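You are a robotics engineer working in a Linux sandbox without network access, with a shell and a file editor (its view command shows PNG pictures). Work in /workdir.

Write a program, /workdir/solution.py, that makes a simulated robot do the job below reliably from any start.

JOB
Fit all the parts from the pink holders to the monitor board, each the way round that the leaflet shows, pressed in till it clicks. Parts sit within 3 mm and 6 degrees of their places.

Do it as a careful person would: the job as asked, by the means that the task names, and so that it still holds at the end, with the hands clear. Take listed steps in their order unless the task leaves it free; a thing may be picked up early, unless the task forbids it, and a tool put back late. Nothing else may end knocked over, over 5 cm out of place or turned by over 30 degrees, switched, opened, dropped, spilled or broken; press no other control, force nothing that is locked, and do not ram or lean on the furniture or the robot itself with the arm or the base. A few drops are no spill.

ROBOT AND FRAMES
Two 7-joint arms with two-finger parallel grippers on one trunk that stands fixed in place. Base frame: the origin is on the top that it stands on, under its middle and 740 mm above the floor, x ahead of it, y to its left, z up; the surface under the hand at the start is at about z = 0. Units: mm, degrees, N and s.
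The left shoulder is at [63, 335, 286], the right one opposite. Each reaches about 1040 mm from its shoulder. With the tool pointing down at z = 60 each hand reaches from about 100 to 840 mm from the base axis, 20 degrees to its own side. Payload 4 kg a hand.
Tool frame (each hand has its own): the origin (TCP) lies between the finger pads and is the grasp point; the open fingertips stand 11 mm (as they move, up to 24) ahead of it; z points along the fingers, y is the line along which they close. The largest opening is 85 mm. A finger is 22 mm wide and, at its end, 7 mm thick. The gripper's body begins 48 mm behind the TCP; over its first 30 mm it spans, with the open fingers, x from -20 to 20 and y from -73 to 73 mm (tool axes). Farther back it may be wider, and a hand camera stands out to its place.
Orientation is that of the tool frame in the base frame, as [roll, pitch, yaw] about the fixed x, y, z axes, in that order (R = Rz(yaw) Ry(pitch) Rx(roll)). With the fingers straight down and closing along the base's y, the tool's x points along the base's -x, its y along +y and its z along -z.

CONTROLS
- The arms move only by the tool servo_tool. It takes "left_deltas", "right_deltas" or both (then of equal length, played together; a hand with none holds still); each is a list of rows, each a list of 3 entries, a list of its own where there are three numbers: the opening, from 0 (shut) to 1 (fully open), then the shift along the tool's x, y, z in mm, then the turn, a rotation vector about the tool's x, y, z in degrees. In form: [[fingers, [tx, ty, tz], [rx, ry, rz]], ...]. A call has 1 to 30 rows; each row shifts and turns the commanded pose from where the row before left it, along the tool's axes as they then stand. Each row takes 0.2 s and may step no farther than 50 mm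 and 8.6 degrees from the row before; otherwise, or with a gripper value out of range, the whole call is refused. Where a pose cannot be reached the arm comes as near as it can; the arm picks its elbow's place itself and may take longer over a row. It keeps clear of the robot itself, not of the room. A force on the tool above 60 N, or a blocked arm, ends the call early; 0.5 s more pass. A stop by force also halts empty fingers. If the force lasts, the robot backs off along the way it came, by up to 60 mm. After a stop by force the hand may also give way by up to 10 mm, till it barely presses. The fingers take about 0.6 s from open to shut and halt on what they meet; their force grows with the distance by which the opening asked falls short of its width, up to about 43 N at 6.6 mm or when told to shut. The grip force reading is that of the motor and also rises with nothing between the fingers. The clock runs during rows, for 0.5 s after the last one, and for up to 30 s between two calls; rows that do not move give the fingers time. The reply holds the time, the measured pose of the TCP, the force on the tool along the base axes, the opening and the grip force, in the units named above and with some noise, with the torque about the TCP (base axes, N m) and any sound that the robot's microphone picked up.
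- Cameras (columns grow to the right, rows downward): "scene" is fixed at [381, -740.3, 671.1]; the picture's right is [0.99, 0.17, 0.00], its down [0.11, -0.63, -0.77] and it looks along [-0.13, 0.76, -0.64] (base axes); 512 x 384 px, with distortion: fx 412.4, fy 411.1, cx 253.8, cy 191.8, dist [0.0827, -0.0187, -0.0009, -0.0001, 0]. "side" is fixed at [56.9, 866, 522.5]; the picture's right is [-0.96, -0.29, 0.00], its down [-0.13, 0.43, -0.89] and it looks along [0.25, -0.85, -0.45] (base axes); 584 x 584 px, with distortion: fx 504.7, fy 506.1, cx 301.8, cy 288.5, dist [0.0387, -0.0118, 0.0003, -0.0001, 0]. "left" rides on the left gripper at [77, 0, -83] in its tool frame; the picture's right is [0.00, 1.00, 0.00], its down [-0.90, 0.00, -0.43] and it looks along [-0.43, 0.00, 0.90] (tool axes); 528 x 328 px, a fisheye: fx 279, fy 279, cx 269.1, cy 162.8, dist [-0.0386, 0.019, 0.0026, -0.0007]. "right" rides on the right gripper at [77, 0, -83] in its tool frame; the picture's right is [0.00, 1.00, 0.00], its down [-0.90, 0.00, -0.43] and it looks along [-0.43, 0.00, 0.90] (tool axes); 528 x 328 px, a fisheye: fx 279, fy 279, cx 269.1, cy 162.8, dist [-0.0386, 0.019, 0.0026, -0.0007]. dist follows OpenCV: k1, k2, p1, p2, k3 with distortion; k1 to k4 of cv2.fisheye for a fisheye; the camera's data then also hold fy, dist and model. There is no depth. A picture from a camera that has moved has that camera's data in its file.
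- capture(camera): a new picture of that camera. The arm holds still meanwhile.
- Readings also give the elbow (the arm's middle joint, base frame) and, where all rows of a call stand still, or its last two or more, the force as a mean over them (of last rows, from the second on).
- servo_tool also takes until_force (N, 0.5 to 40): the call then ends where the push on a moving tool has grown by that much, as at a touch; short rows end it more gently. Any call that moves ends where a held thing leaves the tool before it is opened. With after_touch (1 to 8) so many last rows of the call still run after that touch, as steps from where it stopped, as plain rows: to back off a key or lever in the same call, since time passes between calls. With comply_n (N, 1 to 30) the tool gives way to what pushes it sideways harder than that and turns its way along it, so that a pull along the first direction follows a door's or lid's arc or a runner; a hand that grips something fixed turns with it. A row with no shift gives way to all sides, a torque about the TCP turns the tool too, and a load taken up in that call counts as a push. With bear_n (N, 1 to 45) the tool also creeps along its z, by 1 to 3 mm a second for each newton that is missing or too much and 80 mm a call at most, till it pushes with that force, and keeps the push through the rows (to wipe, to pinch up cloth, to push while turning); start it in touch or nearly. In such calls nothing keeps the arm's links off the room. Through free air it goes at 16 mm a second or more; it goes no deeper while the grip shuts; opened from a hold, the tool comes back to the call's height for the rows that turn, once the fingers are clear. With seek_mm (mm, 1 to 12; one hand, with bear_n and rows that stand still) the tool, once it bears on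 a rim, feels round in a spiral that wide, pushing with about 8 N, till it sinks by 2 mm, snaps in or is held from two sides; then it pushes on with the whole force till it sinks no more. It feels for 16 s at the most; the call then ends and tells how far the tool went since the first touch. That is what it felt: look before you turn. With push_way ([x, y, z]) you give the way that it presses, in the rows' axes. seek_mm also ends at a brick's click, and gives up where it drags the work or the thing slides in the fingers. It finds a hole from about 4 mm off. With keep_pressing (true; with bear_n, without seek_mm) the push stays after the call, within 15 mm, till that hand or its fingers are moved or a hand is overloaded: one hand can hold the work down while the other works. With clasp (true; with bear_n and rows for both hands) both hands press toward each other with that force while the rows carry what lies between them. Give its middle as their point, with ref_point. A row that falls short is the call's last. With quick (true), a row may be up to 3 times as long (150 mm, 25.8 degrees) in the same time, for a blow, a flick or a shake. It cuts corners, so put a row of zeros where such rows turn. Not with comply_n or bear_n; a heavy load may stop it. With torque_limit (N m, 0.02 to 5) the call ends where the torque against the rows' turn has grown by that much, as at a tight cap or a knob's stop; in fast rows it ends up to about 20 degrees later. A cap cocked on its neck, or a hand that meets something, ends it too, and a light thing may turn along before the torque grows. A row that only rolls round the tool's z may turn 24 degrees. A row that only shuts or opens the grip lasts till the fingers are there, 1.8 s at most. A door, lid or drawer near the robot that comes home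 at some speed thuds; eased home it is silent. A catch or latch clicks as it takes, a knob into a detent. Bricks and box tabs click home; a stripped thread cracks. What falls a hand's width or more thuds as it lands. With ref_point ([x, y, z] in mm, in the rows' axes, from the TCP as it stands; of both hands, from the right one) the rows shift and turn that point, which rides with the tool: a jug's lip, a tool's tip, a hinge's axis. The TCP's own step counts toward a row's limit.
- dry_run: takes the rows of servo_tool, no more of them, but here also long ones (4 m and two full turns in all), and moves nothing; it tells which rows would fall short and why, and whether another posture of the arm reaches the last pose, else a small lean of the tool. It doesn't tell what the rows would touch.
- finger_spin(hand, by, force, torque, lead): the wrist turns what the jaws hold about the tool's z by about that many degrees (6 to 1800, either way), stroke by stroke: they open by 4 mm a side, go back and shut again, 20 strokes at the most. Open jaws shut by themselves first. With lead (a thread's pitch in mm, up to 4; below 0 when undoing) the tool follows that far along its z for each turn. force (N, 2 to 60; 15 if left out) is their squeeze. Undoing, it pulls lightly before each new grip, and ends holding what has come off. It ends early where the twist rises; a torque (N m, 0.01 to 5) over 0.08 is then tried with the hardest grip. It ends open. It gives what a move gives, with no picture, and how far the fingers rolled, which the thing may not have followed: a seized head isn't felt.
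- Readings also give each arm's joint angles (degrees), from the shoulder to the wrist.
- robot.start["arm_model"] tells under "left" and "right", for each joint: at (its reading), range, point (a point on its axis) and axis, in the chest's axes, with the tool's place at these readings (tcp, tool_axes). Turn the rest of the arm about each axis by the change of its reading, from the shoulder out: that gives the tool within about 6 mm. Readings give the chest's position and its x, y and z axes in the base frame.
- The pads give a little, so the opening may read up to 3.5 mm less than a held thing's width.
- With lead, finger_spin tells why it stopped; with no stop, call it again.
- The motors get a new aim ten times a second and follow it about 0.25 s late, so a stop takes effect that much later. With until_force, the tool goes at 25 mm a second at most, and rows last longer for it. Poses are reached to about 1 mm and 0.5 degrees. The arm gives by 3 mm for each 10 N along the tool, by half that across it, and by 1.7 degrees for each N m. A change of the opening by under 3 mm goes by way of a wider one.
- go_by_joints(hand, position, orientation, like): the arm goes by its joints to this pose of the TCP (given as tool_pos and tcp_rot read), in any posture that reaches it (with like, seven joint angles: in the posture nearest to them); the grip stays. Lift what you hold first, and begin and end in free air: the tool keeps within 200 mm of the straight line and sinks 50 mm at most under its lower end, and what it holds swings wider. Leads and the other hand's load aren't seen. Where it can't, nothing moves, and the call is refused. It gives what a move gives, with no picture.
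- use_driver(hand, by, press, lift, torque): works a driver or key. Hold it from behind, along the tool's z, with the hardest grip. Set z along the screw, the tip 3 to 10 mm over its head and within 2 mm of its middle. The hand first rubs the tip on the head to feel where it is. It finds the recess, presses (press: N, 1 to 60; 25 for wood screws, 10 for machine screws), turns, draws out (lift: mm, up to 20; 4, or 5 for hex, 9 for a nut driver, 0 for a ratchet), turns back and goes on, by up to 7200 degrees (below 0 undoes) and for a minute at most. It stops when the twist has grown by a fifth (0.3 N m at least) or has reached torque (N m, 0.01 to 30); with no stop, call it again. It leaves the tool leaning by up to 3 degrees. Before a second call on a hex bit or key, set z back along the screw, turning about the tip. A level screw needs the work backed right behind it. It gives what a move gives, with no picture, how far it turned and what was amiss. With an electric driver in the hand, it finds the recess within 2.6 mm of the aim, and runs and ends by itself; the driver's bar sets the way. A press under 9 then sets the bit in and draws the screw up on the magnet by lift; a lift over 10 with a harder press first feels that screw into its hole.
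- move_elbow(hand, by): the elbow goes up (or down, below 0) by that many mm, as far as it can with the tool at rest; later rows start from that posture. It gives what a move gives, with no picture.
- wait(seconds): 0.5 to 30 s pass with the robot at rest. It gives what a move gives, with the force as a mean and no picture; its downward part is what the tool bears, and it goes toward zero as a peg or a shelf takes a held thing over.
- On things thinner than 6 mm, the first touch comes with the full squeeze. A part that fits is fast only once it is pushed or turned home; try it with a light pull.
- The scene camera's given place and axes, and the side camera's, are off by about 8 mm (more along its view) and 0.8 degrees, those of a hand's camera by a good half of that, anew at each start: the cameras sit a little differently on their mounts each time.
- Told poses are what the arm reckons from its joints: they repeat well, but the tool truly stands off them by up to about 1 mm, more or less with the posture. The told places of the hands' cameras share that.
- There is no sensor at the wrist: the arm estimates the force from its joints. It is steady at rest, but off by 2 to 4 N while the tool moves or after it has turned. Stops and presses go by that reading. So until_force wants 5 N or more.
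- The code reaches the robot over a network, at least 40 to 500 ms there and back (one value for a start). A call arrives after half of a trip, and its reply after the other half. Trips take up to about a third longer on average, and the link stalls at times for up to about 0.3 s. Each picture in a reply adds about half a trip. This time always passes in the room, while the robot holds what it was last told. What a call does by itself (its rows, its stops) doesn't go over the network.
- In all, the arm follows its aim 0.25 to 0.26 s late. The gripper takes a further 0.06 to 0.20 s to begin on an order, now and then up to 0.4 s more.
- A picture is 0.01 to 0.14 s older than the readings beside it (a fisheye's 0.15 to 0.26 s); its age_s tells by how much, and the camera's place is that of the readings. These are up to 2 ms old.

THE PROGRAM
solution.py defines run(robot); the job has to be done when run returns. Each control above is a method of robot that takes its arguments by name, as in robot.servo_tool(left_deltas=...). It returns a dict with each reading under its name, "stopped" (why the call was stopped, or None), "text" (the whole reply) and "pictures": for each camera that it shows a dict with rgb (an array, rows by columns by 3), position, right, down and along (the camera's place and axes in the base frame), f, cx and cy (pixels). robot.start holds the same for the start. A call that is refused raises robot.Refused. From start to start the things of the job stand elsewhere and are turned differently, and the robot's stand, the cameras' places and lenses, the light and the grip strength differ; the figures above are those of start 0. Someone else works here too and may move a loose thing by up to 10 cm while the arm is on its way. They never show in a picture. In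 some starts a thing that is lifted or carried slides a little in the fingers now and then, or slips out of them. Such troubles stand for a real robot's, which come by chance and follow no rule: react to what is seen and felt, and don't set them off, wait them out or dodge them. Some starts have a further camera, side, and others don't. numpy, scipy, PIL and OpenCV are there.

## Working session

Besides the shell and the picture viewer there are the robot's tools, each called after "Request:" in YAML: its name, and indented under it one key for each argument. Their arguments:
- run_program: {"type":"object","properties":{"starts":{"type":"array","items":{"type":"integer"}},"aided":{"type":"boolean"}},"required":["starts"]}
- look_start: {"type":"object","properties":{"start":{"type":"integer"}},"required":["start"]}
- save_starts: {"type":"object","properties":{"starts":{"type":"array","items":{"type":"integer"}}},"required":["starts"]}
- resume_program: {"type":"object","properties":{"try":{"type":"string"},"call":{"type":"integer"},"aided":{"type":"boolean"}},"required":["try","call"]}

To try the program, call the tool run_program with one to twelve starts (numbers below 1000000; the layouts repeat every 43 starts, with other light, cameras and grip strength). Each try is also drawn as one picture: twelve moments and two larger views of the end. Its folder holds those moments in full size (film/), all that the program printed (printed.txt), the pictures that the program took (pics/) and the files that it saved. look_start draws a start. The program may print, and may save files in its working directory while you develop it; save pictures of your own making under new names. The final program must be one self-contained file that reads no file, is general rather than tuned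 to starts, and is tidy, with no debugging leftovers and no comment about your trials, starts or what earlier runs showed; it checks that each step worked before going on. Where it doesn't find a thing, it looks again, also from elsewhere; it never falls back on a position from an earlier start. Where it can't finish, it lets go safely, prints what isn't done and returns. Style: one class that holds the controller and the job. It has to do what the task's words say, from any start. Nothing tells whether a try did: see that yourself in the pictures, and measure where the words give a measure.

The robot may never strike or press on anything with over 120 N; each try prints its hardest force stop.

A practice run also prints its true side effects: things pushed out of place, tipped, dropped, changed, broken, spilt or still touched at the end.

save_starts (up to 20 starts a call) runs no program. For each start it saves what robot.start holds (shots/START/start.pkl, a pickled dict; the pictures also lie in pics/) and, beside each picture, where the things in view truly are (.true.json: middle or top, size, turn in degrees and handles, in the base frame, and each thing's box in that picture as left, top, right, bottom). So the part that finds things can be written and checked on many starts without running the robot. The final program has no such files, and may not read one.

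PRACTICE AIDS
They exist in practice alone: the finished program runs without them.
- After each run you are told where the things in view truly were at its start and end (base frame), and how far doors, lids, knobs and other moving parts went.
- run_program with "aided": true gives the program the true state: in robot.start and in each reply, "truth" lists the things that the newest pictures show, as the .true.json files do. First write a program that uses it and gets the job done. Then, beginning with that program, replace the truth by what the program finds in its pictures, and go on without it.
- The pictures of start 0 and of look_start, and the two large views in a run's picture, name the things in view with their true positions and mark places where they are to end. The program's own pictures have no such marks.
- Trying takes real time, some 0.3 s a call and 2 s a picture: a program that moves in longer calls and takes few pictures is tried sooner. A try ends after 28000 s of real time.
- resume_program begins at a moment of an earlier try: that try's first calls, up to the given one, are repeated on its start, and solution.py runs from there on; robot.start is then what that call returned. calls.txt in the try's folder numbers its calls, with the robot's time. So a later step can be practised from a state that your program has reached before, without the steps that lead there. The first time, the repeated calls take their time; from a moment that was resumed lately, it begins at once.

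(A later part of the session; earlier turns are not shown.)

```bash
cd /workdir && cat src/g_job.py
```

```text
# ---------------------------------------------------------------- the controller and the job

# For the left hand; the right one takes their mirror images.
PARKING = 180, 600, 320
SURVEY_POINTS = (230, 400, 260), (440, 390, 305), (380, 230, 240), (220, 170, 240), (330, 40, 240)
BOARD_VIEWS = (-90, 0, 230), (-170, -10, 190), (-20, 20, 200), (-90, 25, 185)
SPOTTING_ORDER = 'display', 'controller', 'clock', 'card', 'buzzer', 'relay', 'green plug', 'orange plug', 'knob', \
    'red fuse', 'yellow fuse'
SQUEEZE = 3.5
ATTEMPTS = 9


class BoardAssembly:
    """Moves the arms, keeps a model of the bench, and fits the parts. Whatever goes wrong raises RuntimeError."""

    def __init__(self, robot):
        self.robot, self.readings, self.sounds = robot, robot.start, ''
        self.random = np.random.default_rng(0)
        self.openings = dict.fromkeys(SIDES, FULL_OPENING)
        self.parked = set()
        self.mounts, self.table_colours = {}, {}
        self.board = self.bench = self.leaflet = self.held = None
        self.holders, self.loose, self.fitted, self.surveys, self.doubtful = [], [], [], 0, True
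        self.room = room_among([(model('stand'), np.eye(4)), (model('unseen'), np.eye(4))])

    # ------------------------------------------------------------ moving

    def command(self, control, **arguments):
        """Runs a control, and tells why it stopped early if it did."""
        self.readings = getattr(self.robot, control)(**arguments)
        self.sounds += f" {self.readings.get('heard', '')}"
        stopped = self.readings['stopped']
        if self.held and stopped and 'left the tool' in stopped:
            self.lose_part()
        return stopped

    def tool(self, hand):
        turn = Rotation.from_euler('xyz', self.readings[f'{hand}_tcp_rot'], degrees=True)
        return pose(self.readings[f'{hand}_tool_pos'], turn.as_rotvec(degrees=True))

    def joints(self, hand):
        return np.array(self.readings[f'{hand}_joint angles'])

    def bulk(self, hand):
        """Points all over a hand and what it holds, in its tool frame."""
        points = hand_points(round(self.openings[hand]), 12)
        if self.held and self.held.hand == hand:
            return np.vstack([points, apply(inverse(self.held.tool), shell(SHAPES[self.held.kind], 6))])
        return points

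    def servo(self, hand, steps, **options):
        rows = [[self.openings[hand] / FULL_OPENING, list(map(float, shift)), list(map(float, turn))] for shift, turn in steps]
        return self.command('servo_tool', **{f'{hand}_deltas': rows}, **options)

    def stand(self, hand, count, **options):
        return self.servo(hand, [((0, 0, 0), (0, 0, 0))] * count, **options)

    def set_fingers(self, hand, opening):
        if opening != self.openings[hand]:
            self.openings[hand] = opening
            self.stand(hand, 5)

    def glide(self, hand, goal, step=15, **options):
        """Goes straight to a tool pose, and tells whether it stopped on the way."""
        change = inverse(self.tool(hand)) @ goal
        shift, turn = change[:3, 3], rotation_of(change)
        count = min(28, math.ceil(max(np.linalg.norm(shift) / step, np.linalg.norm(turn) / 3, 1)))
        steps = [(shift @ pose(turn=turn * index / count)[:3, :3] / count, turn / count) for index in range(count)]
        return self.servo(hand, steps + [((0, 0, 0), (0, 0, 0))] * (1 if options else 2), **options)

    def feel_to(self, hand, goal, slack):
        """Goes gently to a tool pose; something must not stop it more than the slack short of it."""
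        for _ in range(3):
            before = math.dist(self.tool(hand)[:3, 3], goal[:3, 3])
            self.glide(hand, goal, 5, until_force=7)
            left = math.dist(self.tool(hand)[:3, 3], goal[:3, 3])
            if left < slack:
                return
            if before - left < 1.5:
                break
        self.doubtful = True
        raise RuntimeError('something is in the way')

    def rise(self, hand, *more_points):
        """Draws a hand up till it is free to travel."""
        points, here = np.vstack([self.bulk(hand), *more_points]), self.tool(hand)
        if clearance(self.room.travel, apply(here, points)) < 2:
            above = lifted(here, points, self.room) if self.held else pose_above(here, points, self.room)
            way = above[:3, 3] - here[:3, 3]
            self.glide(hand, pose(way * min(1, 150 / np.linalg.norm(way))) @ here, 10)

    def hop(self, hand, joints, tool, halvings=2):
        """Turns all joints evenly to a posture; where the robot declines, in two halves."""
        angles = Rotation.from_matrix(tool[:3, :3]).as_euler('xyz', degrees=True)
        try:
            if self.command('go_by_joints', hand=hand, position=tool[:3, 3].tolist(), orientation=angles.tolist(),
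                            like=joints.tolist()):
                self.doubtful = True
                raise RuntimeError('the arm was stopped on its way')
        except self.robot.Refused:
            if not halvings:
                raise
            middle = (self.joints(hand) + joints) / 2
            self.hop(hand, middle, arm_at(hand, middle)[0][0], halvings - 1)
            self.hop(hand, joints, tool, halvings - 1)

    def travel(self, hand, goal, below=None, opening=None):
        """Takes a hand round everything to a tool pose, in a posture from which it can go on to the pose below."""
        opening = opening or self.openings[hand]
        self.rise(hand, hand_points(round(opening), 12))
        self.set_fingers(hand, opening)
        self.parked.discard(hand)
        refused = []
        for _ in range(6):
            route = plan_route(hand, (self.joints(hand), self.tool(hand)), goal, goal if below is None else below,
                               self.bulk(hand), self.room, refused)
            if not route:
                break
            try:
                for joints, tool in route:
                    self.hop(hand, joints, tool)
                return
            except self.robot.Refused:
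                refused.append(joints)
        raise RuntimeError('the arm finds no way')

    def travel_to_easiest(self, hand, goals):
        def effort(goal):
            joints, costs = clear_postures(hand, goal, self.room)
            return (costs + joint_gap(joints, self.joints(hand)) / 60).min(initial=np.inf)

        self.travel(hand, min(goals, key=effort))

    def park(self, hand):
        if hand not in self.parked:
            place = np.multiply(PARKING, (1, SIDES[hand], 1))
            self.travel_to_easiest(hand, [yawed(yaw, place) @ DOWN for yaw in range(0, 360, 45)])
            self.parked.add(hand)

    def make_way_for(self, hand):
        self.park(OTHER[hand])

    # ------------------------------------------------------------ looking

    def look(self, hand):
        """A view from a hand's camera, with its colours balanced on the table."""
        self.command('wait', seconds=0.5)
        picture = self.robot.capture(camera=hand)['pictures'][hand]
        colour = table_colour(picture['rgb'])
        if colour is not None:
            self.table_colours[hand] = colour
        gain = np.float32(MATERIALS['table'][0]) / np.float32(self.table_colours.get(hand, MATERIALS['table'][0]))
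        rgb = np.minimum(picture['rgb'] * gain, 255 * gain.min())
        turn = Rotation.from_matrix(np.transpose([picture[axis] for axis in ('right', 'down', 'along')]))
        return SimpleNamespace(
            pose=pose(picture['position'], turn.as_rotvec(degrees=True)) @ self.mounts.get(hand, np.eye(4)),
            rgb=rgb, smooth=np.sqrt(cv2.GaussianBlur(rgb, (0, 0), 0.5) + 8), dist=picture['dist'],
            focal=np.array([picture['f'], picture['fy']]), centre=np.array([picture['cx'], picture['cy']]),
            fingers=(body(finger_solids(self.readings[f'{hand}_opening'])), self.tool(hand)))

    def look_from(self, hand, tools):
        """Views from those of the tool poses that the hand can reach."""
        self.make_way_for(hand)
        views, opening = [], self.openings[hand] if self.held else FULL_OPENING
        for tool in tools:
            tool = lifted(tool, np.vstack([self.bulk(hand), hand_points(round(opening), 12)]), self.room)
            if len(clear_postures(hand, tool, self.room)[0]):
                self.travel(hand, tool, opening=opening)
                views.append(self.look(hand))
        return views

    def board_views(self, hand):
        return self.look_from(hand, [facing(self.board[:3, 3] + (0, 0, 15), yaw * SIDES[hand], pitch, distance)
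                                     for yaw, pitch, distance in BOARD_VIEWS])

    def things(self, without=None):
        """All that is known to be on the bench, as (shape, pose)."""
        return [(model('stand'), np.eye(4)), (model('bench'), self.board), (model('leaflet'), self.leaflet),
                (model('board'), self.board), *self.holders, *self.fitted_things(),
                *((model(part.kind), part.place) for part in self.loose if part is not without)]

    def fitted_things(self):
        return [(model(kind), self.board @ seat) for kind, seat in self.fitted]

    def ground(self):
        return height_map([(model('board'), self.board), *self.holders])

    def refit_board(self, views, reaches, things=()):
        """Updates the board's pose, and gives it as these views show it; None if they don't."""
        seen, share = fit_edges(views, model('board'), self.board, (5, 5, 1, 0.3, 0.3, 3), reaches,
                                [*self.fitted_things(), *things], 2.5)
        if share < 0.3:
            return None
        self.board = yawed(math.degrees(math.atan2(seen[1, 0], seen[0, 0])), seen[:3, 3] * (1, 1, 0))
        return seen

    def survey(self):
        """Looks over the whole bench, each time from other places, and finds all that is on it."""
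        by_hand, swing = {}, min(self.surveys, 1)
        self.surveys += 1
        for hand, side in SIDES.items():
            by_hand[hand] = self.look_from(hand, [
                yawed(-90 * side + swing * self.random.uniform(-35, 35),
                      np.add((x, y * side + 30, z), swing * self.random.uniform(-30, 30, 3))) @ DOWN
                for x, y, z in SURVEY_POINTS])
        views = by_hand['left'] + by_hand['right']
        self.find_fixtures(views)
        for hand in reversed(SIDES):
            if hand not in self.mounts:
                self.calibrate(hand, by_hand[hand])
        self.find_fixtures(views)
        if self.refit_board(best_views(views, self.board[:3, 3], [], 4), (9, 7, 5, 3, 2, 1.5)) is None:
            raise RuntimeError('the board does not show clearly')
        self.loose, self.holders = [], []
        self.holders = find_holders(views, self.things())
        ground = self.ground()
        for kind in sorted((kind for kind, _ in STEPS[len(self.fitted):]), key=SPOTTING_ORDER.index):
            part = spot_part(views, kind, self.bench, ground, self.things())
            if part:
                self.loose.append(part)
        self.room, self.doubtful = room_among(self.things()), False

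    def find_fixtures(self, views):
        bare, board = mosaic(views, bench_grid(2.5), set(), [])[TABLE], find_board(views)
        leaflet = None if board is None else find_leaflet(views, bare, board)
        if leaflet is None:
            raise RuntimeError('the board or the leaflet is not in sight')
        self.board, self.leaflet, self.bench = board, leaflet, find_bench(bare)
        self.room = room_among(self.things())

    def calibrate(self, hand, views):
        mount, board, count = calibrate(views + self.board_views(hand), self.board)
        if count < 3:
            raise RuntimeError(f'the {hand} camera cannot be calibrated')
        self.mounts[hand], self.board = mount, board

    def inspect(self, part):
        """Looks at a part closely from three sides, and corrects its pose and its neighbours'."""
        near, turn = apply(part.place, model(part.kind).centre), self.random.uniform(0, 30)
        self.room = room_among(self.things())
        plans = {hand: plan_views(hand, self.joints(hand), near, self.room, self.things(part), turn) for hand in SIDES}
        hand = min(SIDES, key=lambda hand: plans[hand][1] + (hand in self.parked))
        views = self.look_from(hand, plans[hand][0])
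        doubtful, self.doubtful = self.doubtful, True
        if not views:
            raise RuntimeError('it cannot be looked at')
        for index, (shape, place) in enumerate(self.holders):
            if (np.abs(apply(inverse(place), near)[:2]) < (120, 170)).all():
                place, share = fit_edges(views, shape, place, LEVEL, (4, 3, 2, 1.5), self.things(), 3)
                if share < 0.25:
                    raise RuntimeError('a holder has moved')
                self.holders[index] = shape, place
        if (np.abs(apply(inverse(self.board), near)[:2]) < (160, 120)).all() and self.refit_board(views, (4, 3, 2, 1.5)) is None:
            raise RuntimeError('the board has moved')
        ground = self.ground()
        if part.quality:
            seen = fit_part(views, part.kind, near, ground, self.things(part))
        else:
            seen = spot_part(views, part.kind, self.bench, ground, self.things(part))
        if not seen or seen.quality < 0.65 or seen.edges < 0.4:
            raise RuntimeError('it is not where it was')
        part.place, part.quality = seen.place, seen.quality
        for other in self.loose:
            if other is not part and math.dist(other.place[:3, 3], part.place[:3, 3]) < 90:
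                seen = track(views, other.kind, other.place, (1.5, 1.5, 1, 3, 3, 3), self.things(other))
                other.place = seen.place if seen.edges > 0.4 else other.place
        self.doubtful = doubtful

    def see_held_part(self, view):
        """Corrects the grip by where the view shows the part between the fingers."""
        held, tool = self.held, self.tool(self.held.hand)
        seen = track([view], held.kind, tool @ inverse(held.tool), (1.5, 0.5, 0.8, 1, 5, 0.01 if held.kind in ROUND else 1),
                     self.things(), tool[:3, :3])
        if seen.edges < 0.25:
            raise RuntimeError('it does not show clearly between the fingers')
        held.tool = inverse(seen.place) @ tool

    def find_pins(self):
        """Turns the buzzer's underside toward the other hand's camera, which tells how its pins stand."""
        held, side, other = self.held, SIDES[self.held.hand], OTHER[self.held.hand]
        place = pose((self.board[0, 3] + 20, 20 * side, 110), (-90 * side, 0, 0))
        self.travel_to_easiest(held.hand, [lifted(spun @ held.tool, self.bulk(held.hand), self.room)
                                           for spun in equivalent(place, 12)])
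        self.check_hold()
        place = self.tool(held.hand) @ inverse(held.tool)
        self.travel(other, facing(place[:3, 3], 90 * side, -28, 170))
        view = self.look(other)
        self.park(other)
        held.tool = yawed(-pin_spin(view, place)) @ held.tool

    # ------------------------------------------------------------ handling

    def choose_grip(self, part, seat, tolls):
        """A grip that takes the part to its seat, else one that takes it to a better place; and which it is."""
        kind, room = part.kind, room_among(self.things(part))
        source = site(kind, part.place, room, 63, 60)
        target = None if seat is None else site(kind, self.board @ seat, room, 56, 30, kind == 'buzzer')
        grip = target and plan_grip(kind, source, target, tolls)
        if grip:
            return grip, True
        spots = free_spots(self.bench, room_among(self.things()), part.place[:3, 3], 3)
        return plan_detour(kind, source, target, tolls, resting_places(kind, spots), room), False

    def pick_up(self, part, grip):
        hand, below = grip.hand, grip.source @ grip.tool
        self.make_way_for(hand)
        self.travel(hand, pose_above(below, hand_points(round(grip.opening), 12), self.room), below, grip.opening)
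        seen = track([self.look(hand)], part.kind, grip.source, (2, 2, 0.01, 0.01, 0.01, 0.01 if part.kind in ROUND else 1),
                     self.things(part))
        if seen.edges < 0.3 or math.dist(seen.place[:3, 3], grip.source[:3, 3]) > 5:
            self.doubtful = True
            raise RuntimeError('it has moved')
        below = seen.place @ grip.tool
        self.feel_to(hand, pose(way_out(below) * 30) @ below, 3)
        self.feel_to(hand, below, 2)
        if np.ptp(apply(seen.place, hull(part.kind))[:, 2]) < 8:
            self.glide(hand, pose((0, 0, -5)) @ below, 0.7, until_force=5)
        self.set_fingers(hand, max(grip.width - SQUEEZE, 4.6) if grip.width > 6 else 0)
        if not -2 < self.readings[f'{hand}_opening'] - grip.width < 3:
            self.set_fingers(hand, grip.opening)
            raise RuntimeError('the fingers missed it')
        grip.tool, self.held = inverse(seen.place) @ self.tool(hand), grip
        self.loose.remove(part)
        self.room = room_among(self.things())
        self.rise(hand)
        self.check_hold()

    def check_hold(self):
        hand = self.held.hand
        if self.readings[f'{hand}_opening'] < self.openings[hand] + 1.2 and self.readings[f'{hand}_opening'] < self.held.width - 2.5:
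            self.lose_part()

    def lose_part(self):
        """Notes that the held part lies somewhere under the hand."""
        held, self.held = self.held, None
        place = self.tool(held.hand) @ inverse(held.tool)
        place[2, 3] -= lowest(held.kind, place) - height_at(self.room.heights, place[:3, 3])
        self.loose.insert(0, SimpleNamespace(kind=held.kind, place=place, quality=0))
        raise RuntimeError('it slipped out of the fingers')

    def placing(self, place):
        """The cost of putting the held part at a place, and how far the fingers may open there."""
        tool = pose((0, 0, 1.5)) @ place @ self.held.tool
        if np.isinf(leaning_cost(tool, 70, 40)):
            return np.inf, 0
        leeway = np.linspace(0, 1, 3).repeat([1, 14, 14])[:, None] * np.vstack([(0, 0, 0), sphere(14), sphere(14)])
        costs, openings = hold_costs(tool, self.held.width, 2 * leeway, self.room)
        costs = costs[list(SIDES).index(self.held.hand)] + 3 * np.linalg.norm(leeway, axis=1)
        return costs.min() + leaning_cost(tool, 70, 40), openings[costs.argmin()]

    def carry_over(self, places):
        """Carries the held part to over the best of some places, and gives that place's index."""
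        costs = [self.placing(place)[0] for place in places]
        if np.isinf(min(costs)):
            raise RuntimeError('the hand has no room to put it there')
        hand, below = self.held.hand, places[np.argmin(costs)] @ self.held.tool
        self.travel(hand, lifted(below, self.bulk(hand), self.room), below)
        self.check_hold()
        return int(np.argmin(costs))

    def let_go(self, opening):
        hand, self.held = self.held.hand, None
        self.set_fingers(hand, opening)
        self.room = room_among(self.things())
        self.rise(hand)

    def put_down(self, places):
        """Lowers the held part till it touches at one of the places, and lets go."""
        held, place = self.held, places[self.carry_over(places)]
        opening = self.placing(place)[1]
        self.glide(held.hand, pose((0, 0, 8)) @ place @ held.tool, 5, until_force=7)
        self.glide(held.hand, pose((0, 0, -1)) @ place @ held.tool, 1, until_force=5)
        self.loose.insert(0, SimpleNamespace(kind=held.kind, place=self.tool(held.hand) @ inverse(held.tool), quality=0))
        self.let_go(opening)

    def put_aside(self):
        """Gets rid of the held part gently, on the bare bench or where it came from."""
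        held = self.held
        self.rise(held.hand)
        places = resting_places(held.kind, free_spots(self.bench, self.room, self.tool(held.hand)[:3, 3], 2))
        places = [place for place in places if np.isfinite(self.placing(place)[0])]
        self.put_down(places or [held.source])

    def aim(self, seat):
        """From a new picture, the tool pose at which the held part would sit in its seat."""
        held, view = self.held, self.look(self.held.hand)
        self.check_hold()
        self.see_held_part(view)
        board = self.refit_board([view], (6, 4, 2.5, 1.5), [(model(held.kind), self.tool(held.hand) @ inverse(held.tool))])
        if board is None:
            self.doubtful = True
            raise RuntimeError('the board has moved')
        return pose(apply(board, seat[:3, 3]) - apply(self.board, seat[:3, 3])) @ self.board @ seat @ held.tool

    def press(self, seated, depth):
        """Feels the held part into its socket, presses ever harder, and tells whether it clicked."""
        hand, self.sounds = self.held.hand, ''
        down = (-seated[2, :3]).tolist()
        self.glide(hand, pose((0, 0, -1.5)) @ seated, 1, until_force=6)
        for force, seeking in ((9, False), (11, True), (14, False), (18, False), (22, False)):
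            sunk = depth + seated[2, 3] - self.tool(hand)[2, 3]
            if 'snap' in self.sounds or sunk > depth + 3 or force > 11 and sunk < 1.2:
                break
            if not seeking:
                self.stand(hand, 8, bear_n=force, push_way=down)
            elif sunk < 2.5:
                self.stand(hand, 3, bear_n=force, push_way=down, seek_mm=3)
        return self.sounds.rfind('snap') > self.sounds.rfind('pop')

    def insert(self, seat):
        held = self.held
        hand, depth = held.hand, 37 - seat[2, 3] if held.kind == 'knob' else PIN_LENGTH
        if held.kind == 'buzzer':
            self.find_pins()
        seats = equivalent(seat, 2 if held.kind == 'buzzer' else symmetry(held.kind))
        seat = seats[self.carry_over(self.board @ seats)]
        seated = self.aim(seat)
        for attempt in range(4):
            cost, opening = self.placing(self.board @ seat)
            if np.isinf(cost):
                raise RuntimeError('it has slid too far between the fingers')
            self.feel_to(hand, pose((0, 0, depth + 5)) @ seated, 3)
            self.set_fingers(hand, max(0, held.width - 10))
            seated = self.aim(seat)
            self.glide(hand, pose((0, 0, depth + 2.5)) @ seated)
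            if self.press(seated, depth):
                self.fitted.append((held.kind, seat))
                self.let_go(opening)
                return
            self.glide(hand, pose((0, 0, depth + 5)) @ seated)
        raise RuntimeError('it does not click in')

    # ------------------------------------------------------------ the job

    def move_neighbour(self, part):
        """Takes away a loose part that leaves the fingers no room."""
        near = [other for other in self.loose if other is not part and math.dist(other.place[:3, 3], part.place[:3, 3]) < 100]
        if not near:
            raise RuntimeError('the fingers cannot get at it')
        other = near[self.random.integers(len(near))]
        self.inspect(other)
        grip = self.choose_grip(other, None, np.zeros((len(SIDES), len(grips(other.kind)))))[0]
        if not grip:
            raise RuntimeError('the fingers cannot get at it or its neighbour')
        self.pick_up(other, grip)
        self.put_down([grip.target])

    def attempt(self, kind, seat, tolls):
        """One go at fitting a part or, where no grip allows that, at making it possible."""
        if self.doubtful or all(part.kind != kind for part in self.loose):
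            self.survey()
        part = next((part for part in self.loose if part.kind == kind), None)
        if not part:
            raise RuntimeError('it is not in sight')
        self.inspect(part)
        grip, direct = self.choose_grip(part, seat, tolls)
        if not grip:
            self.move_neighbour(part)
            return
        tolls[grip.key] += 0.7
        self.pick_up(part, grip)
        if direct:
            self.insert(seat)
        else:
            self.put_down([grip.target])

    def fit(self, kind, seat):
        """Tries till a part is in its seat, and tells whether it is."""
        tolls, wanted = np.zeros((len(SIDES), len(grips(kind)))), len(self.fitted) + 1
        for _ in range(ATTEMPTS):
            try:
                if self.held:
                    self.put_aside()
                self.attempt(kind, seat, tolls)
            except (RuntimeError, self.robot.Refused) as trouble:
                print(f'{kind}: {trouble}')
            if len(self.fitted) == wanted:
                return True
        return False

    def clear_hands(self):
        for tidy in ([self.put_aside] if self.held else []) + [lambda hand=hand: self.park(hand) for hand in SIDES]:
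            try:
                tidy()
            except (RuntimeError, self.robot.Refused) as trouble:
                print(f'Clearing the hands: {trouble}')

    def run(self):
        for kind, seat in STEPS[len(self.fitted):]:
            if not self.fit(kind, pose(seat)):
                break
        self.clear_hands()
        left = [kind for kind, _ in STEPS[len(self.fitted):]]
        print(f"Not fitted: {', '.join(left)}." if left else 'All parts are fitted.')


def run(robot):
    BoardAssembly(robot).run()
```

```bash
cd /workdir && cat src/a_models.py src/b_geometry.py src/c_hand.py
```

```text
"""Fits the fourteen parts to the monitor board, in the leaflet's order and the way round it shows.

The hand cameras are calibrated on the board's sockets. Each part is found by its colours, its pose is
fitted with a solid model, and one grip is planned that suits both where it lies and where it goes.
Lengths are in mm and angles in degrees; a pose is a 4 x 4 matrix.
"""
import heapq
import itertools
import math
from functools import lru_cache
from types import SimpleNamespace

import cv2
import numpy as np
from scipy import ndimage
from scipy.optimize import least_squares
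from scipy.spatial import ConvexHull
from scipy.spatial.transform import Rotation

# Material: colour in full light, darkest shade as a share of it, gloss.
MATERIALS = {
    'table': ((140, 172, 190), 0.35, 0),
    'pink': ((208, 170, 184), 0.3, 0),
    'board': ((36, 66, 46), 0.3, 14),
    'grey': ((150, 160, 168), 0.15, 0),
    'white': ((216, 228, 226), 0.4, 8),
    'silver': ((205, 224, 233), 0.35, 8),
    'black': ((42, 46, 50), 0.15, 10),
    'red': ((195, 45, 42), 0.35, 18),
    'yellow': ((230, 200, 24), 0.35, 15),
    'orange': ((223, 122, 50), 0.35, 12),
    'green': ((62, 162, 86), 0.3, 12),
    'teal': ((16, 72, 54), 0.3, 15),
    'blue': ((42, 95, 210), 0.35, 15),
    'purple': ((72, 38, 120), 0.35, 15),
    'copper': ((225, 135, 80), 0.3, 25),
    'gold': ((215, 190, 95), 0.4, 25),
}
NAMES = list(MATERIALS)
TABLE, PINK, BOARD, WHITE, SILVER = (NAMES.index(name) for name in ('table', 'pink', 'board', 'white', 'silver'))


def box(material, x, y, width, depth, bottom, top):
    return material, (x - width / 2, y - depth / 2, bottom), (x + width / 2, y + depth / 2, top), False


def disc(material, x, y, radius, bottom, top):
    return material, (x - radius, y - radius, bottom), (x + radius, y + radius, top), True


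def headers(*pins):
    """The black pin blocks under a module, each given by its middle and its length."""
    return [solid for x, length in pins
            for solid in (box('black', x, 0, length, 5, 0, 7), box('black', x, 0, length + 3, 8, 7, 9))]


def fuse(colour):
    return [box(colour, 0, 0, 18.5, 4, 7, 19), box('silver', -4.7, 0, 5.4, 0.8, 0, 7), box('silver', 4.7, 0, 5.4, 0.8, 0, 7)]


def plug(colour, poles):
    places = (np.arange(poles) - (poles - 1) / 2) * 5
    return ([box(colour, 0, 0, poles * 5 + 2.8, 12, 7.4, 22.3), box(colour, 0, 0, poles * 5 - 1.5, 6, 0, 7.4)]
            + [disc('silver', x, 0, 1.7, 22.3, 22.5) for x in places]
            + [box('black', x, y, 2.8, 0.1, 9.7, 13.5) for x in places for y in (-6.05, 6.05)])


# A part's origin lies between the tips of its pins; seated, its axes are the board's.
SHAPES = {
    'card': [box('white', 0, 0, 33.6, 7.6, 27.6, 36.3), box('board', 0, 0, 33, 1.6, 7.2, 27.6),
             box('red', -11.1, 0, 7.7, 7.4, 36.3, 36.5), box('gold', -6, 0, 15, 1.4, 0, 7.2),
             box('gold', 10.5, 0, 7, 1.4, 0, 7.2)],
    'display': [box('teal', 0, 0, 79.6, 35.6, 9.1, 10.7), box('black', 0, -1.4, 70.6, 24.6, 10.7, 18.6),
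                box('blue', 0, -1.4, 64.2, 16.2, 18.6, 18.7), box('yellow', 30, 14.6, 9.8, 5.1, 10.7, 15.6),
                *headers((-26.5, 13), (29, 8))],
    'controller': [box('purple', 0, 0, 51.7, 27.5, 9, 10.6), box('silver', -20, 8.4, 10.5, 7.7, 10.6, 17.6),
                   box('black', 0, 0, 8.4, 7.8, 10.6, 12), box('white', 19.7, -9, 5, 5.4, 10.6, 14.2),
                   *headers((-12.5, 13), (15, 8))],
    'knob': [disc('silver', 0, 0, 9.8, 0, 16.4), disc('black', 0, 0, 3.2, -0.1, 0)],
    'buzzer': [disc('black', 0, 0, 11.2, 7.4, 20.5), disc('white', 0, 0, 5.3, 20.5, 20.6),
               disc('black', 0, 0, 1.4, 20.6, 20.7),
               box('silver', -6.4, 0, 1.9, 1.9, 0, 7.4), box('silver', 6.4, 0, 1.9, 1.9, 0, 7.4)],
    'clock': [box('red', 0, 0, 33.5, 37.5, 9, 10.7), disc('black', 0, 7.8, 10.5, 10.7, 14.3),
              disc('silver', 0, 7.8, 9.9, 14.3, 16.2), box('black', 0, -11, 9.6, 7.4, 10.7, 12),
              *headers((-7, 10), (10, 5))],
    'relay': [box('blue', 0, 0, 22.5, 15.1, 7.6, 32.4), box('white', -8.1, 0, 4.4, 13.4, 32.4, 32.6),
              box('copper', -6.1, 0, 1.3, 6.3, 0, 7.6), box('copper', 4.9, 0, 6.2, 1.3, 0, 7.6)],
    'red fuse': fuse('red'),
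    'yellow fuse': fuse('yellow'),
    'orange plug': plug('orange', 2),
    'green plug': plug('green', 4),
    'board': [box('grey', 0, 0, 244, 164, 0, 4), box('board', 0, 0, 230, 150, 14, 15.6),
              box('silver', 6, 44, 14, 14, 15.6, 24.6), disc('silver', 6, 44, 3, 24.6, 37)]
    + [box(*socket, 15.6, 24.6) for socket in (
        ('grey', -60.3, 44, 71, 10), ('grey', 46, 44, 21.1, 8), ('grey', 89.2, 42, 29.7, 10),
        ('grey', -72.25, -4, 43, 10), ('grey', 4.25, 6, 32.4, 6.5), ('grey', 4.25, -22, 32.4, 6.5),
        ('grey', 4.25, -50, 32.4, 6.5), ('grey', 54.7, 0, 19.6, 11.1), ('grey', 54.7, -42, 19.6, 11.1),
        ('red', 93, 0, 21, 7.45), ('yellow', 93, -42, 21, 7.45), ('green', -88, -50, 23.7, 11.4),
        ('orange', -48, -50, 13.6, 11.4))],
    'wide holder': [box('pink', 0, 0, 152, 256, 0, 5)] + [box('pink', *socket, 5, 14) for socket in (
        (0, 95, 75, 14), (-24, 30, 46, 14), (50, 30, 17, 15), (-40, -30, 36, 10), (40, -30, 23, 15),
        (-38, -94, 24, 11), (40, -94, 24, 11))],
    'short holder': [box('pink', 0, 0, 152, 256, 0, 5)] + [box('pink', *socket, 5, 14) for socket in (
        (-40, 90, 33, 14), (40, 90, 36, 10), (-40, 28, 23, 15), (40, 28, 36, 10), (-40, -30, 24, 11),
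        (40, -30, 27, 15))],
    'sheet': [box('white', 0, 148.5, 420, 297, -1, 0)],
    'pins': [box('silver', x, 0, 1.9, 1.9, 0, 7.4) for x in (-6.4, 6.4)],
    # The rest is room to keep out of, margins included.
    'unseen': [box('white', 970, 0, 1000, 2000, 0, 280), box('white', 0, 0, 2000, 2000, 0, 150)],
    'leaflet': [box('white', 0, 146, 436, 322, -200, 7)],
    'stand': [disc('grey', 0, 0, 68, 0, 115), disc('grey', -15, 0, 50, 0, 300), disc('grey', -15, 0, 40, 0, 2000),
              disc('grey', 60, 332, 55, 0, 400), disc('grey', 60, -332, 55, 0, 400)],
    'bench': [box('white', 0, 440, 2000, 110, 0, 2000), box('white', 720, 120, 560, 540, 0, 52),
              box('white', 750, 275, 500, 220, 0, 275)],
}
# The leaflet's order, with each part's seat in the board's frame.
STEPS = [('card', (4.3, 6, 17.6)), ('card', (4.3, -22, 17.6)), ('card', (4.3, -50, 17.6)),
         ('display', (-60, 44, 17.6)), ('controller', (-72, -4, 17.6)),
         ('clock', (89, 42, 17.6)), ('buzzer', (46, 44, 17.6)), ('knob', (6, 44, 25.4)),
         ('relay', (54, 0, 17.6)), ('relay', (54, -42, 17.6)),
         ('red fuse', (93, 0, 17.6)), ('yellow fuse', (93, -42, 17.6)),
         ('orange plug', (-48, -50, 17.6)), ('green plug', (-88, -50, 17.6))]
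LEAFLET_SLOPE = 63
ROUND = 'knob', 'buzzer'
EITHER_WAY = 'buzzer', 'red fuse', 'yellow fuse', 'orange plug', 'green plug'
TOP_HEAVY = 'card', 'red fuse', 'yellow fuse'
PIN_LENGTH = 7
SOCKET_TOPS = np.float32([14, 24.6])


# ---------------------------------------------------------------- geometry

def pose(shift=(0, 0, 0), turn=(0, 0, 0)):
    matrix = np.eye(4)
    matrix[:3, :3] = Rotation.from_rotvec(turn, degrees=True).as_matrix()
    matrix[:3, 3] = shift
    return matrix


def yawed(angle, shift=(0, 0, 0)):
    return pose(shift, (0, 0, angle))


def apply(matrix, points):
    """Moves points by one pose or by a stack of poses."""
    moved = np.asarray(points) @ np.swapaxes(matrix[..., :3, :3], -1, -2)
    return moved + (matrix[..., None, :3, 3] if np.ndim(points) > 1 else matrix[..., :3, 3])


def inverse(matrix):
    return np.linalg.inv(matrix)


def unit(vectors):
    return vectors / (np.linalg.norm(vectors, axis=-1, keepdims=True) + 1e-12)


def rotation_of(matrix):
    return Rotation.from_matrix(matrix[:3, :3]).as_rotvec(degrees=True)


def angle_between(first, second):
    return float(np.linalg.norm(rotation_of(inverse(first) @ second)))


def sphere(count):
    """Directions spread evenly over the sphere."""
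    index = np.arange(count)
    z = 1 - (2 * index + 1) / count
    return np.c_[np.sqrt(1 - z * z) * np.cos(2.39996 * index), np.sqrt(1 - z * z) * np.sin(2.39996 * index), z]


def spaced(low, high, step, least=1):
    count = max(least, round((high - low) / step))
    return low + (np.arange(count) + 0.5) * (high - low) / count


def body(solids):
    materials, low, high, rounded = zip(*solids)
    low, high = np.array(low, float), np.array(high, float)
    size = high.max(0) - low.min(0)
    return SimpleNamespace(solids=solids, material=np.array([NAMES.index(name) for name in materials]), low=low,
                           high=high, rounded=rounded, centre=low.min(0) + size / 2, size=size,
                           area=np.sort(size)[1:].prod())


@lru_cache(None)
def model(kind):
    return body(SHAPES[kind])


def cast(shape, origin, rays):
    """Distance along each ray to the shape (inf where it misses) and the face met: 3 * solid + axis."""
    rays = np.where(np.abs(rays) < 1e-7, 1e-7, rays).astype(np.float32)
    origin = np.broadcast_to(origin, rays.shape).astype(np.float32)
    best, face = np.full(len(rays), np.inf, np.float32), np.full(len(rays), -1)
    for index, (low, high, rounded) in enumerate(zip(shape.low, shape.high, shape.rounded)):
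        first, second = (np.float32(low) - origin).T / rays.T, (np.float32(high) - origin).T / rays.T
        near, far = np.minimum(first, second), np.maximum(first, second)
        if rounded:
            offset = origin[:, :2] - np.float32(low + high)[:2] / 2
            flat = (rays[:, :2] ** 2).sum(1)
            middle = -(offset * rays[:, :2]).sum(1) / flat
            inside = ((high[0] - low[0]) / 2) ** 2 - ((offset + middle[:, None] * rays[:, :2]) ** 2).sum(1)
            half = np.where(inside > 0, np.sqrt(np.abs(inside) / flat), -1)
            near[:2], far[:2] = middle - half, middle + half
        entry, leave = near.max(0), far.min(0)
        hit = (entry < leave) & (leave > 0) & (entry < best)
        best[hit], face[hit] = entry[hit], 3 * index + near[:, hit].argmax(0)
    return best, face


def shell(solids, step):
    """Points all over the faces and edges of some solids."""
    found = []
    for _, low, high, rounded in solids:
        size = np.subtract(high, low)
        grid = np.array(list(itertools.product(*[np.linspace(-1, 1, math.ceil(side / step) + 1) for side in size])))
        grid = grid[np.abs(grid).max(1) == 1]
        if rounded:
            grid[:, :2] = unit(grid[:, :2]) * np.abs(grid[:, :2]).max(1, keepdims=True)
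        found.append(low + (grid + 1) * size / 2)
    return np.vstack(found)


def skin(shape, step):
    """Points on the outer surface of a shape, with their normals, areas and materials."""
    rows = []
    for low, high, rounded, material in zip(shape.low, shape.high, shape.rounded, shape.material):
        middle, size = (low + high) / 2, high - low
        for axis, end in itertools.product((2,) if rounded else range(3), (0, 1)):
            spans = [spaced(low[k], high[k], step, 1 + (size[k] > 2)) if k != axis else [(low, high)[end][k]]
                     for k in range(3)]
            points = list(itertools.product(*spans))
            area = size.prod() / size[axis] / len(points)
            rows += [(*point, *np.eye(3)[axis] * (2 * end - 1), area, material) for point in points
                     if not rounded or math.dist(point[:2], middle[:2]) < size[0] / 2]
        if rounded:
            places = list(itertools.product(spaced(0, 2 * np.pi, 2 * step / size[0], 6), spaced(low[2], high[2], step)))
            for angle, z in places:
                normal = np.array([math.cos(angle), math.sin(angle), 0])
                rows.append((*(middle + normal * size[0] / 2)[:2], z, *normal,
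                             np.pi * size[0] * size[2] / len(places), material))
    rows = np.array(rows, np.float32)
    outside = cast(shape, rows[:, :3] + 0.02 * rows[:, 3:6], rows[:, 3:6])[0] > 0.25
    rows = rows[outside & (rows[:, 6] > 0.05 * step ** 2)]
    return SimpleNamespace(points=rows[:, :3], normals=rows[:, 3:6], area=rows[:, 6], material=rows[:, 7].astype(int))


def outline(shape, eye, step):
    """Points on the edges of a shape seen from the eye, hidden ones included, with their directions."""
    rows = []
    for low, high, rounded in zip(shape.low, shape.high, shape.rounded):
        middle, size = (low + high) / 2, high - low
        if rounded:
            facing = math.atan2(*(eye - middle)[1::-1])
            grazing = math.acos(min(1, size[0] / 2 / math.dist(eye[:2], middle[:2])))
            places = [(angle, z, False) for angle in spaced(0, 2 * np.pi, 2 * step / size[0], 6)
                      for z in (low[2], high[2])]
            places += [(facing + side, z, True) for side in (grazing, -grazing) for z in spaced(low[2], high[2], step)]
            for angle, z, upright in places:
                c, s = math.cos(angle), math.sin(angle)
                rows.append((middle[0] + c * size[0] / 2, middle[1] + s * size[0] / 2, z,
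                             *((0, 0, 1) if upright else (-s, c, 0))))
            continue
        for axis in np.flatnonzero(size > 2.5):
            spans = [spaced(low[k] + 0.8, high[k] - 0.8, step) if k == axis else (low[k], high[k]) for k in range(3)]
            rows += [(*point, *np.eye(3)[axis]) for point in itertools.product(*spans)]
    rows = np.array(rows)
    return rows[:, :3], rows[:, 3:]


# ---------------------------------------------------------------- arms and hands

SIDES = {'left': 1, 'right': -1}
OTHER = {'left': 'right', 'right': 'left'}
UPPER_ARM, FOREARM, HAND = 420.8, 314.4, 309.5
JOINT_SIGNS = {'left': np.array([-1, 1, 1, 1, 1, 1, 1]), 'right': np.array([1, 1, -1, 1, -1, 1, -1])}
JOINT_LIMITS = np.array([[-175, 175], [-126, 126], [-175, 175], [2, 145], [-175, 175], [-117, 117], [-175, 175]])
FULL_OPENING = 85
CAMERA = np.array([77, 0, -83])
CAMERA_AXIS = np.array([-0.43, 0, 0.903])
DOWN = pose(turn=(0, 180, 0))
HAND_BODY = [disc('black', 0, 0, 39, -140, -48), box('black', 84, 0, 44, 36, -119, -75),
             box('black', 20, 0, 130, 94, -155, -135), disc('white', 0, 0, 47, -310, -155)]


def shoulder(hand):
    return np.array([60, 332 * SIDES[hand], 285.7])


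def tip(opening):
    """How far the fingertips stand ahead of the TCP."""
    return math.sqrt(57.5 ** 2 - (opening / 2 - 5.7) ** 2) - 33


def facing(point, yaw, pitch, distance):
    """The tool pose, turned so from pointing down, at which the camera looks straight at a point."""
    turn = yawed(yaw) @ pose(turn=(0, pitch, 0)) @ DOWN
    return pose(point - apply(turn, CAMERA + distance * CAMERA_AXIS)) @ turn


def finger_solids(opening):
    """The two pads, their backs, and the links that carry them."""
    half, end = opening / 2, tip(opening)
    return [box('black', 0, side * (half + inner + thick / 2), width, thick, end - back, end - front)
            for inner, thick, width, back, front in (
                (0, 7.5, 22, 38, 0), (7.5, 6.5, 15, 38, 6.5), (0, 30, 36, 58, 36), (-3, 74 - half, 40, 100, 54))
            for side in (-1, 1)]


@lru_cache(None)
def hand_points(opening, step):
    """Points all over a hand in its tool frame, closest together on the fingers."""
    fingers = finger_solids(opening)
    return np.vstack([shell(fingers[:4], step), shell(fingers[4:] + HAND_BODY[:2], step + 6), shell(HAND_BODY[2:], 25)])


def arm_at(hand, joints):
    """For rows of joint angles, the tool's poses and points along the middle of the arm."""
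    angles = np.atleast_2d(joints) * JOINT_SIGNS[hand]
    upper = Rotation.from_euler('ZYZ', angles[:, :3], degrees=True)
    lower = upper * Rotation.from_euler('Y', angles[:, 3:4], degrees=True)
    last = lower * Rotation.from_euler('ZYZ', angles[:, 4:] + (0, 0, 180), degrees=True)
    elbow = shoulder(hand) + upper.apply((0, 0, UPPER_ARM))
    wrist = elbow + lower.apply((0, 0, FOREARM))
    tools = np.tile(np.eye(4), (len(angles), 1, 1))
    tools[:, :3, :3], tools[:, :3, 3] = last.as_matrix(), wrist + last.apply((0, 0, HAND))
    return tools, elbow[:, None] + np.linspace(0, 1, 9)[:, None] * (wrist - elbow)[:, None]


def postures(hand, tool):
    """The joint angles that put a hand at a pose, and how awkward each set is, the easiest first."""
    wrist = tool[:3, 3] - HAND * tool[:3, 2]
    span, axis = math.dist(wrist, shoulder(hand)), unit(wrist - shoulder(hand))
    if not 200 < span < UPPER_ARM + FOREARM - 15 or abs(axis[2]) > 0.999:
        return np.zeros((0, 7)), np.zeros(0)
    along = (span ** 2 + UPPER_ARM ** 2 - FOREARM ** 2) / (2 * span)
    up, swivel = unit((0, 0, 1) - axis * axis[2]), np.radians(np.arange(-75, 76, 7.5))[:, None]
    radial = np.cos(swivel) * up + np.sin(swivel) * np.cross(axis, up)
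    elbows = shoulder(hand) + along * axis + math.sqrt(UPPER_ARM ** 2 - along ** 2) * radial
    upper, lower = unit(elbows - shoulder(hand)), unit(wrist - elbows)
    hinge = unit(np.cross(upper, lower))

    def three_joints(turns):
        return np.c_[np.arctan2(turns[:, 1, 2], turns[:, 0, 2]), np.arccos(np.clip(turns[:, 2, 2], -1, 1)),
                     np.arctan2(turns[:, 2, 1], -turns[:, 2, 0])]

    angles = np.degrees(np.c_[
        three_joints(np.stack([np.cross(hinge, upper), hinge, upper], 2)), np.arccos((upper * lower).sum(1)),
        three_joints(np.stack([np.cross(hinge, lower), hinge, lower], 1) @ tool[:3, :3] * (-1, -1, 1))])
    angles = np.vstack([angles, angles * (1, -1, 1, 1, 1, 1, 1) + (180, 0, 180, 0, 0, 0, 0)])
    angles = np.vstack([angles, angles * (1, 1, 1, 1, 1, -1, 1) + (0, 0, 0, 0, 180, 0, 180)])
    angles = (angles * JOINT_SIGNS[hand] + 180) % 360 - 180
    margin = np.minimum(angles - JOINT_LIMITS[:, 0], JOINT_LIMITS[:, 1] - angles)
    costs = (np.tile(swivel[:, 0] / 0.8, 4) ** 2 + (np.maximum(0, 1 - margin / 20) ** 2).sum(1) * 2
             + ((angles[:, [0, 2, 4]] / 130) ** 2).sum(1) + np.maximum(0, 1 - np.abs(angles[:, 5]) / 15)
             + np.maximum(0, 2.5 - angles[:, 3] / 25) ** 2)
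    order = [index for index in np.argsort(costs) if margin[index].min() > 3]
    return angles[order], costs[order]
```

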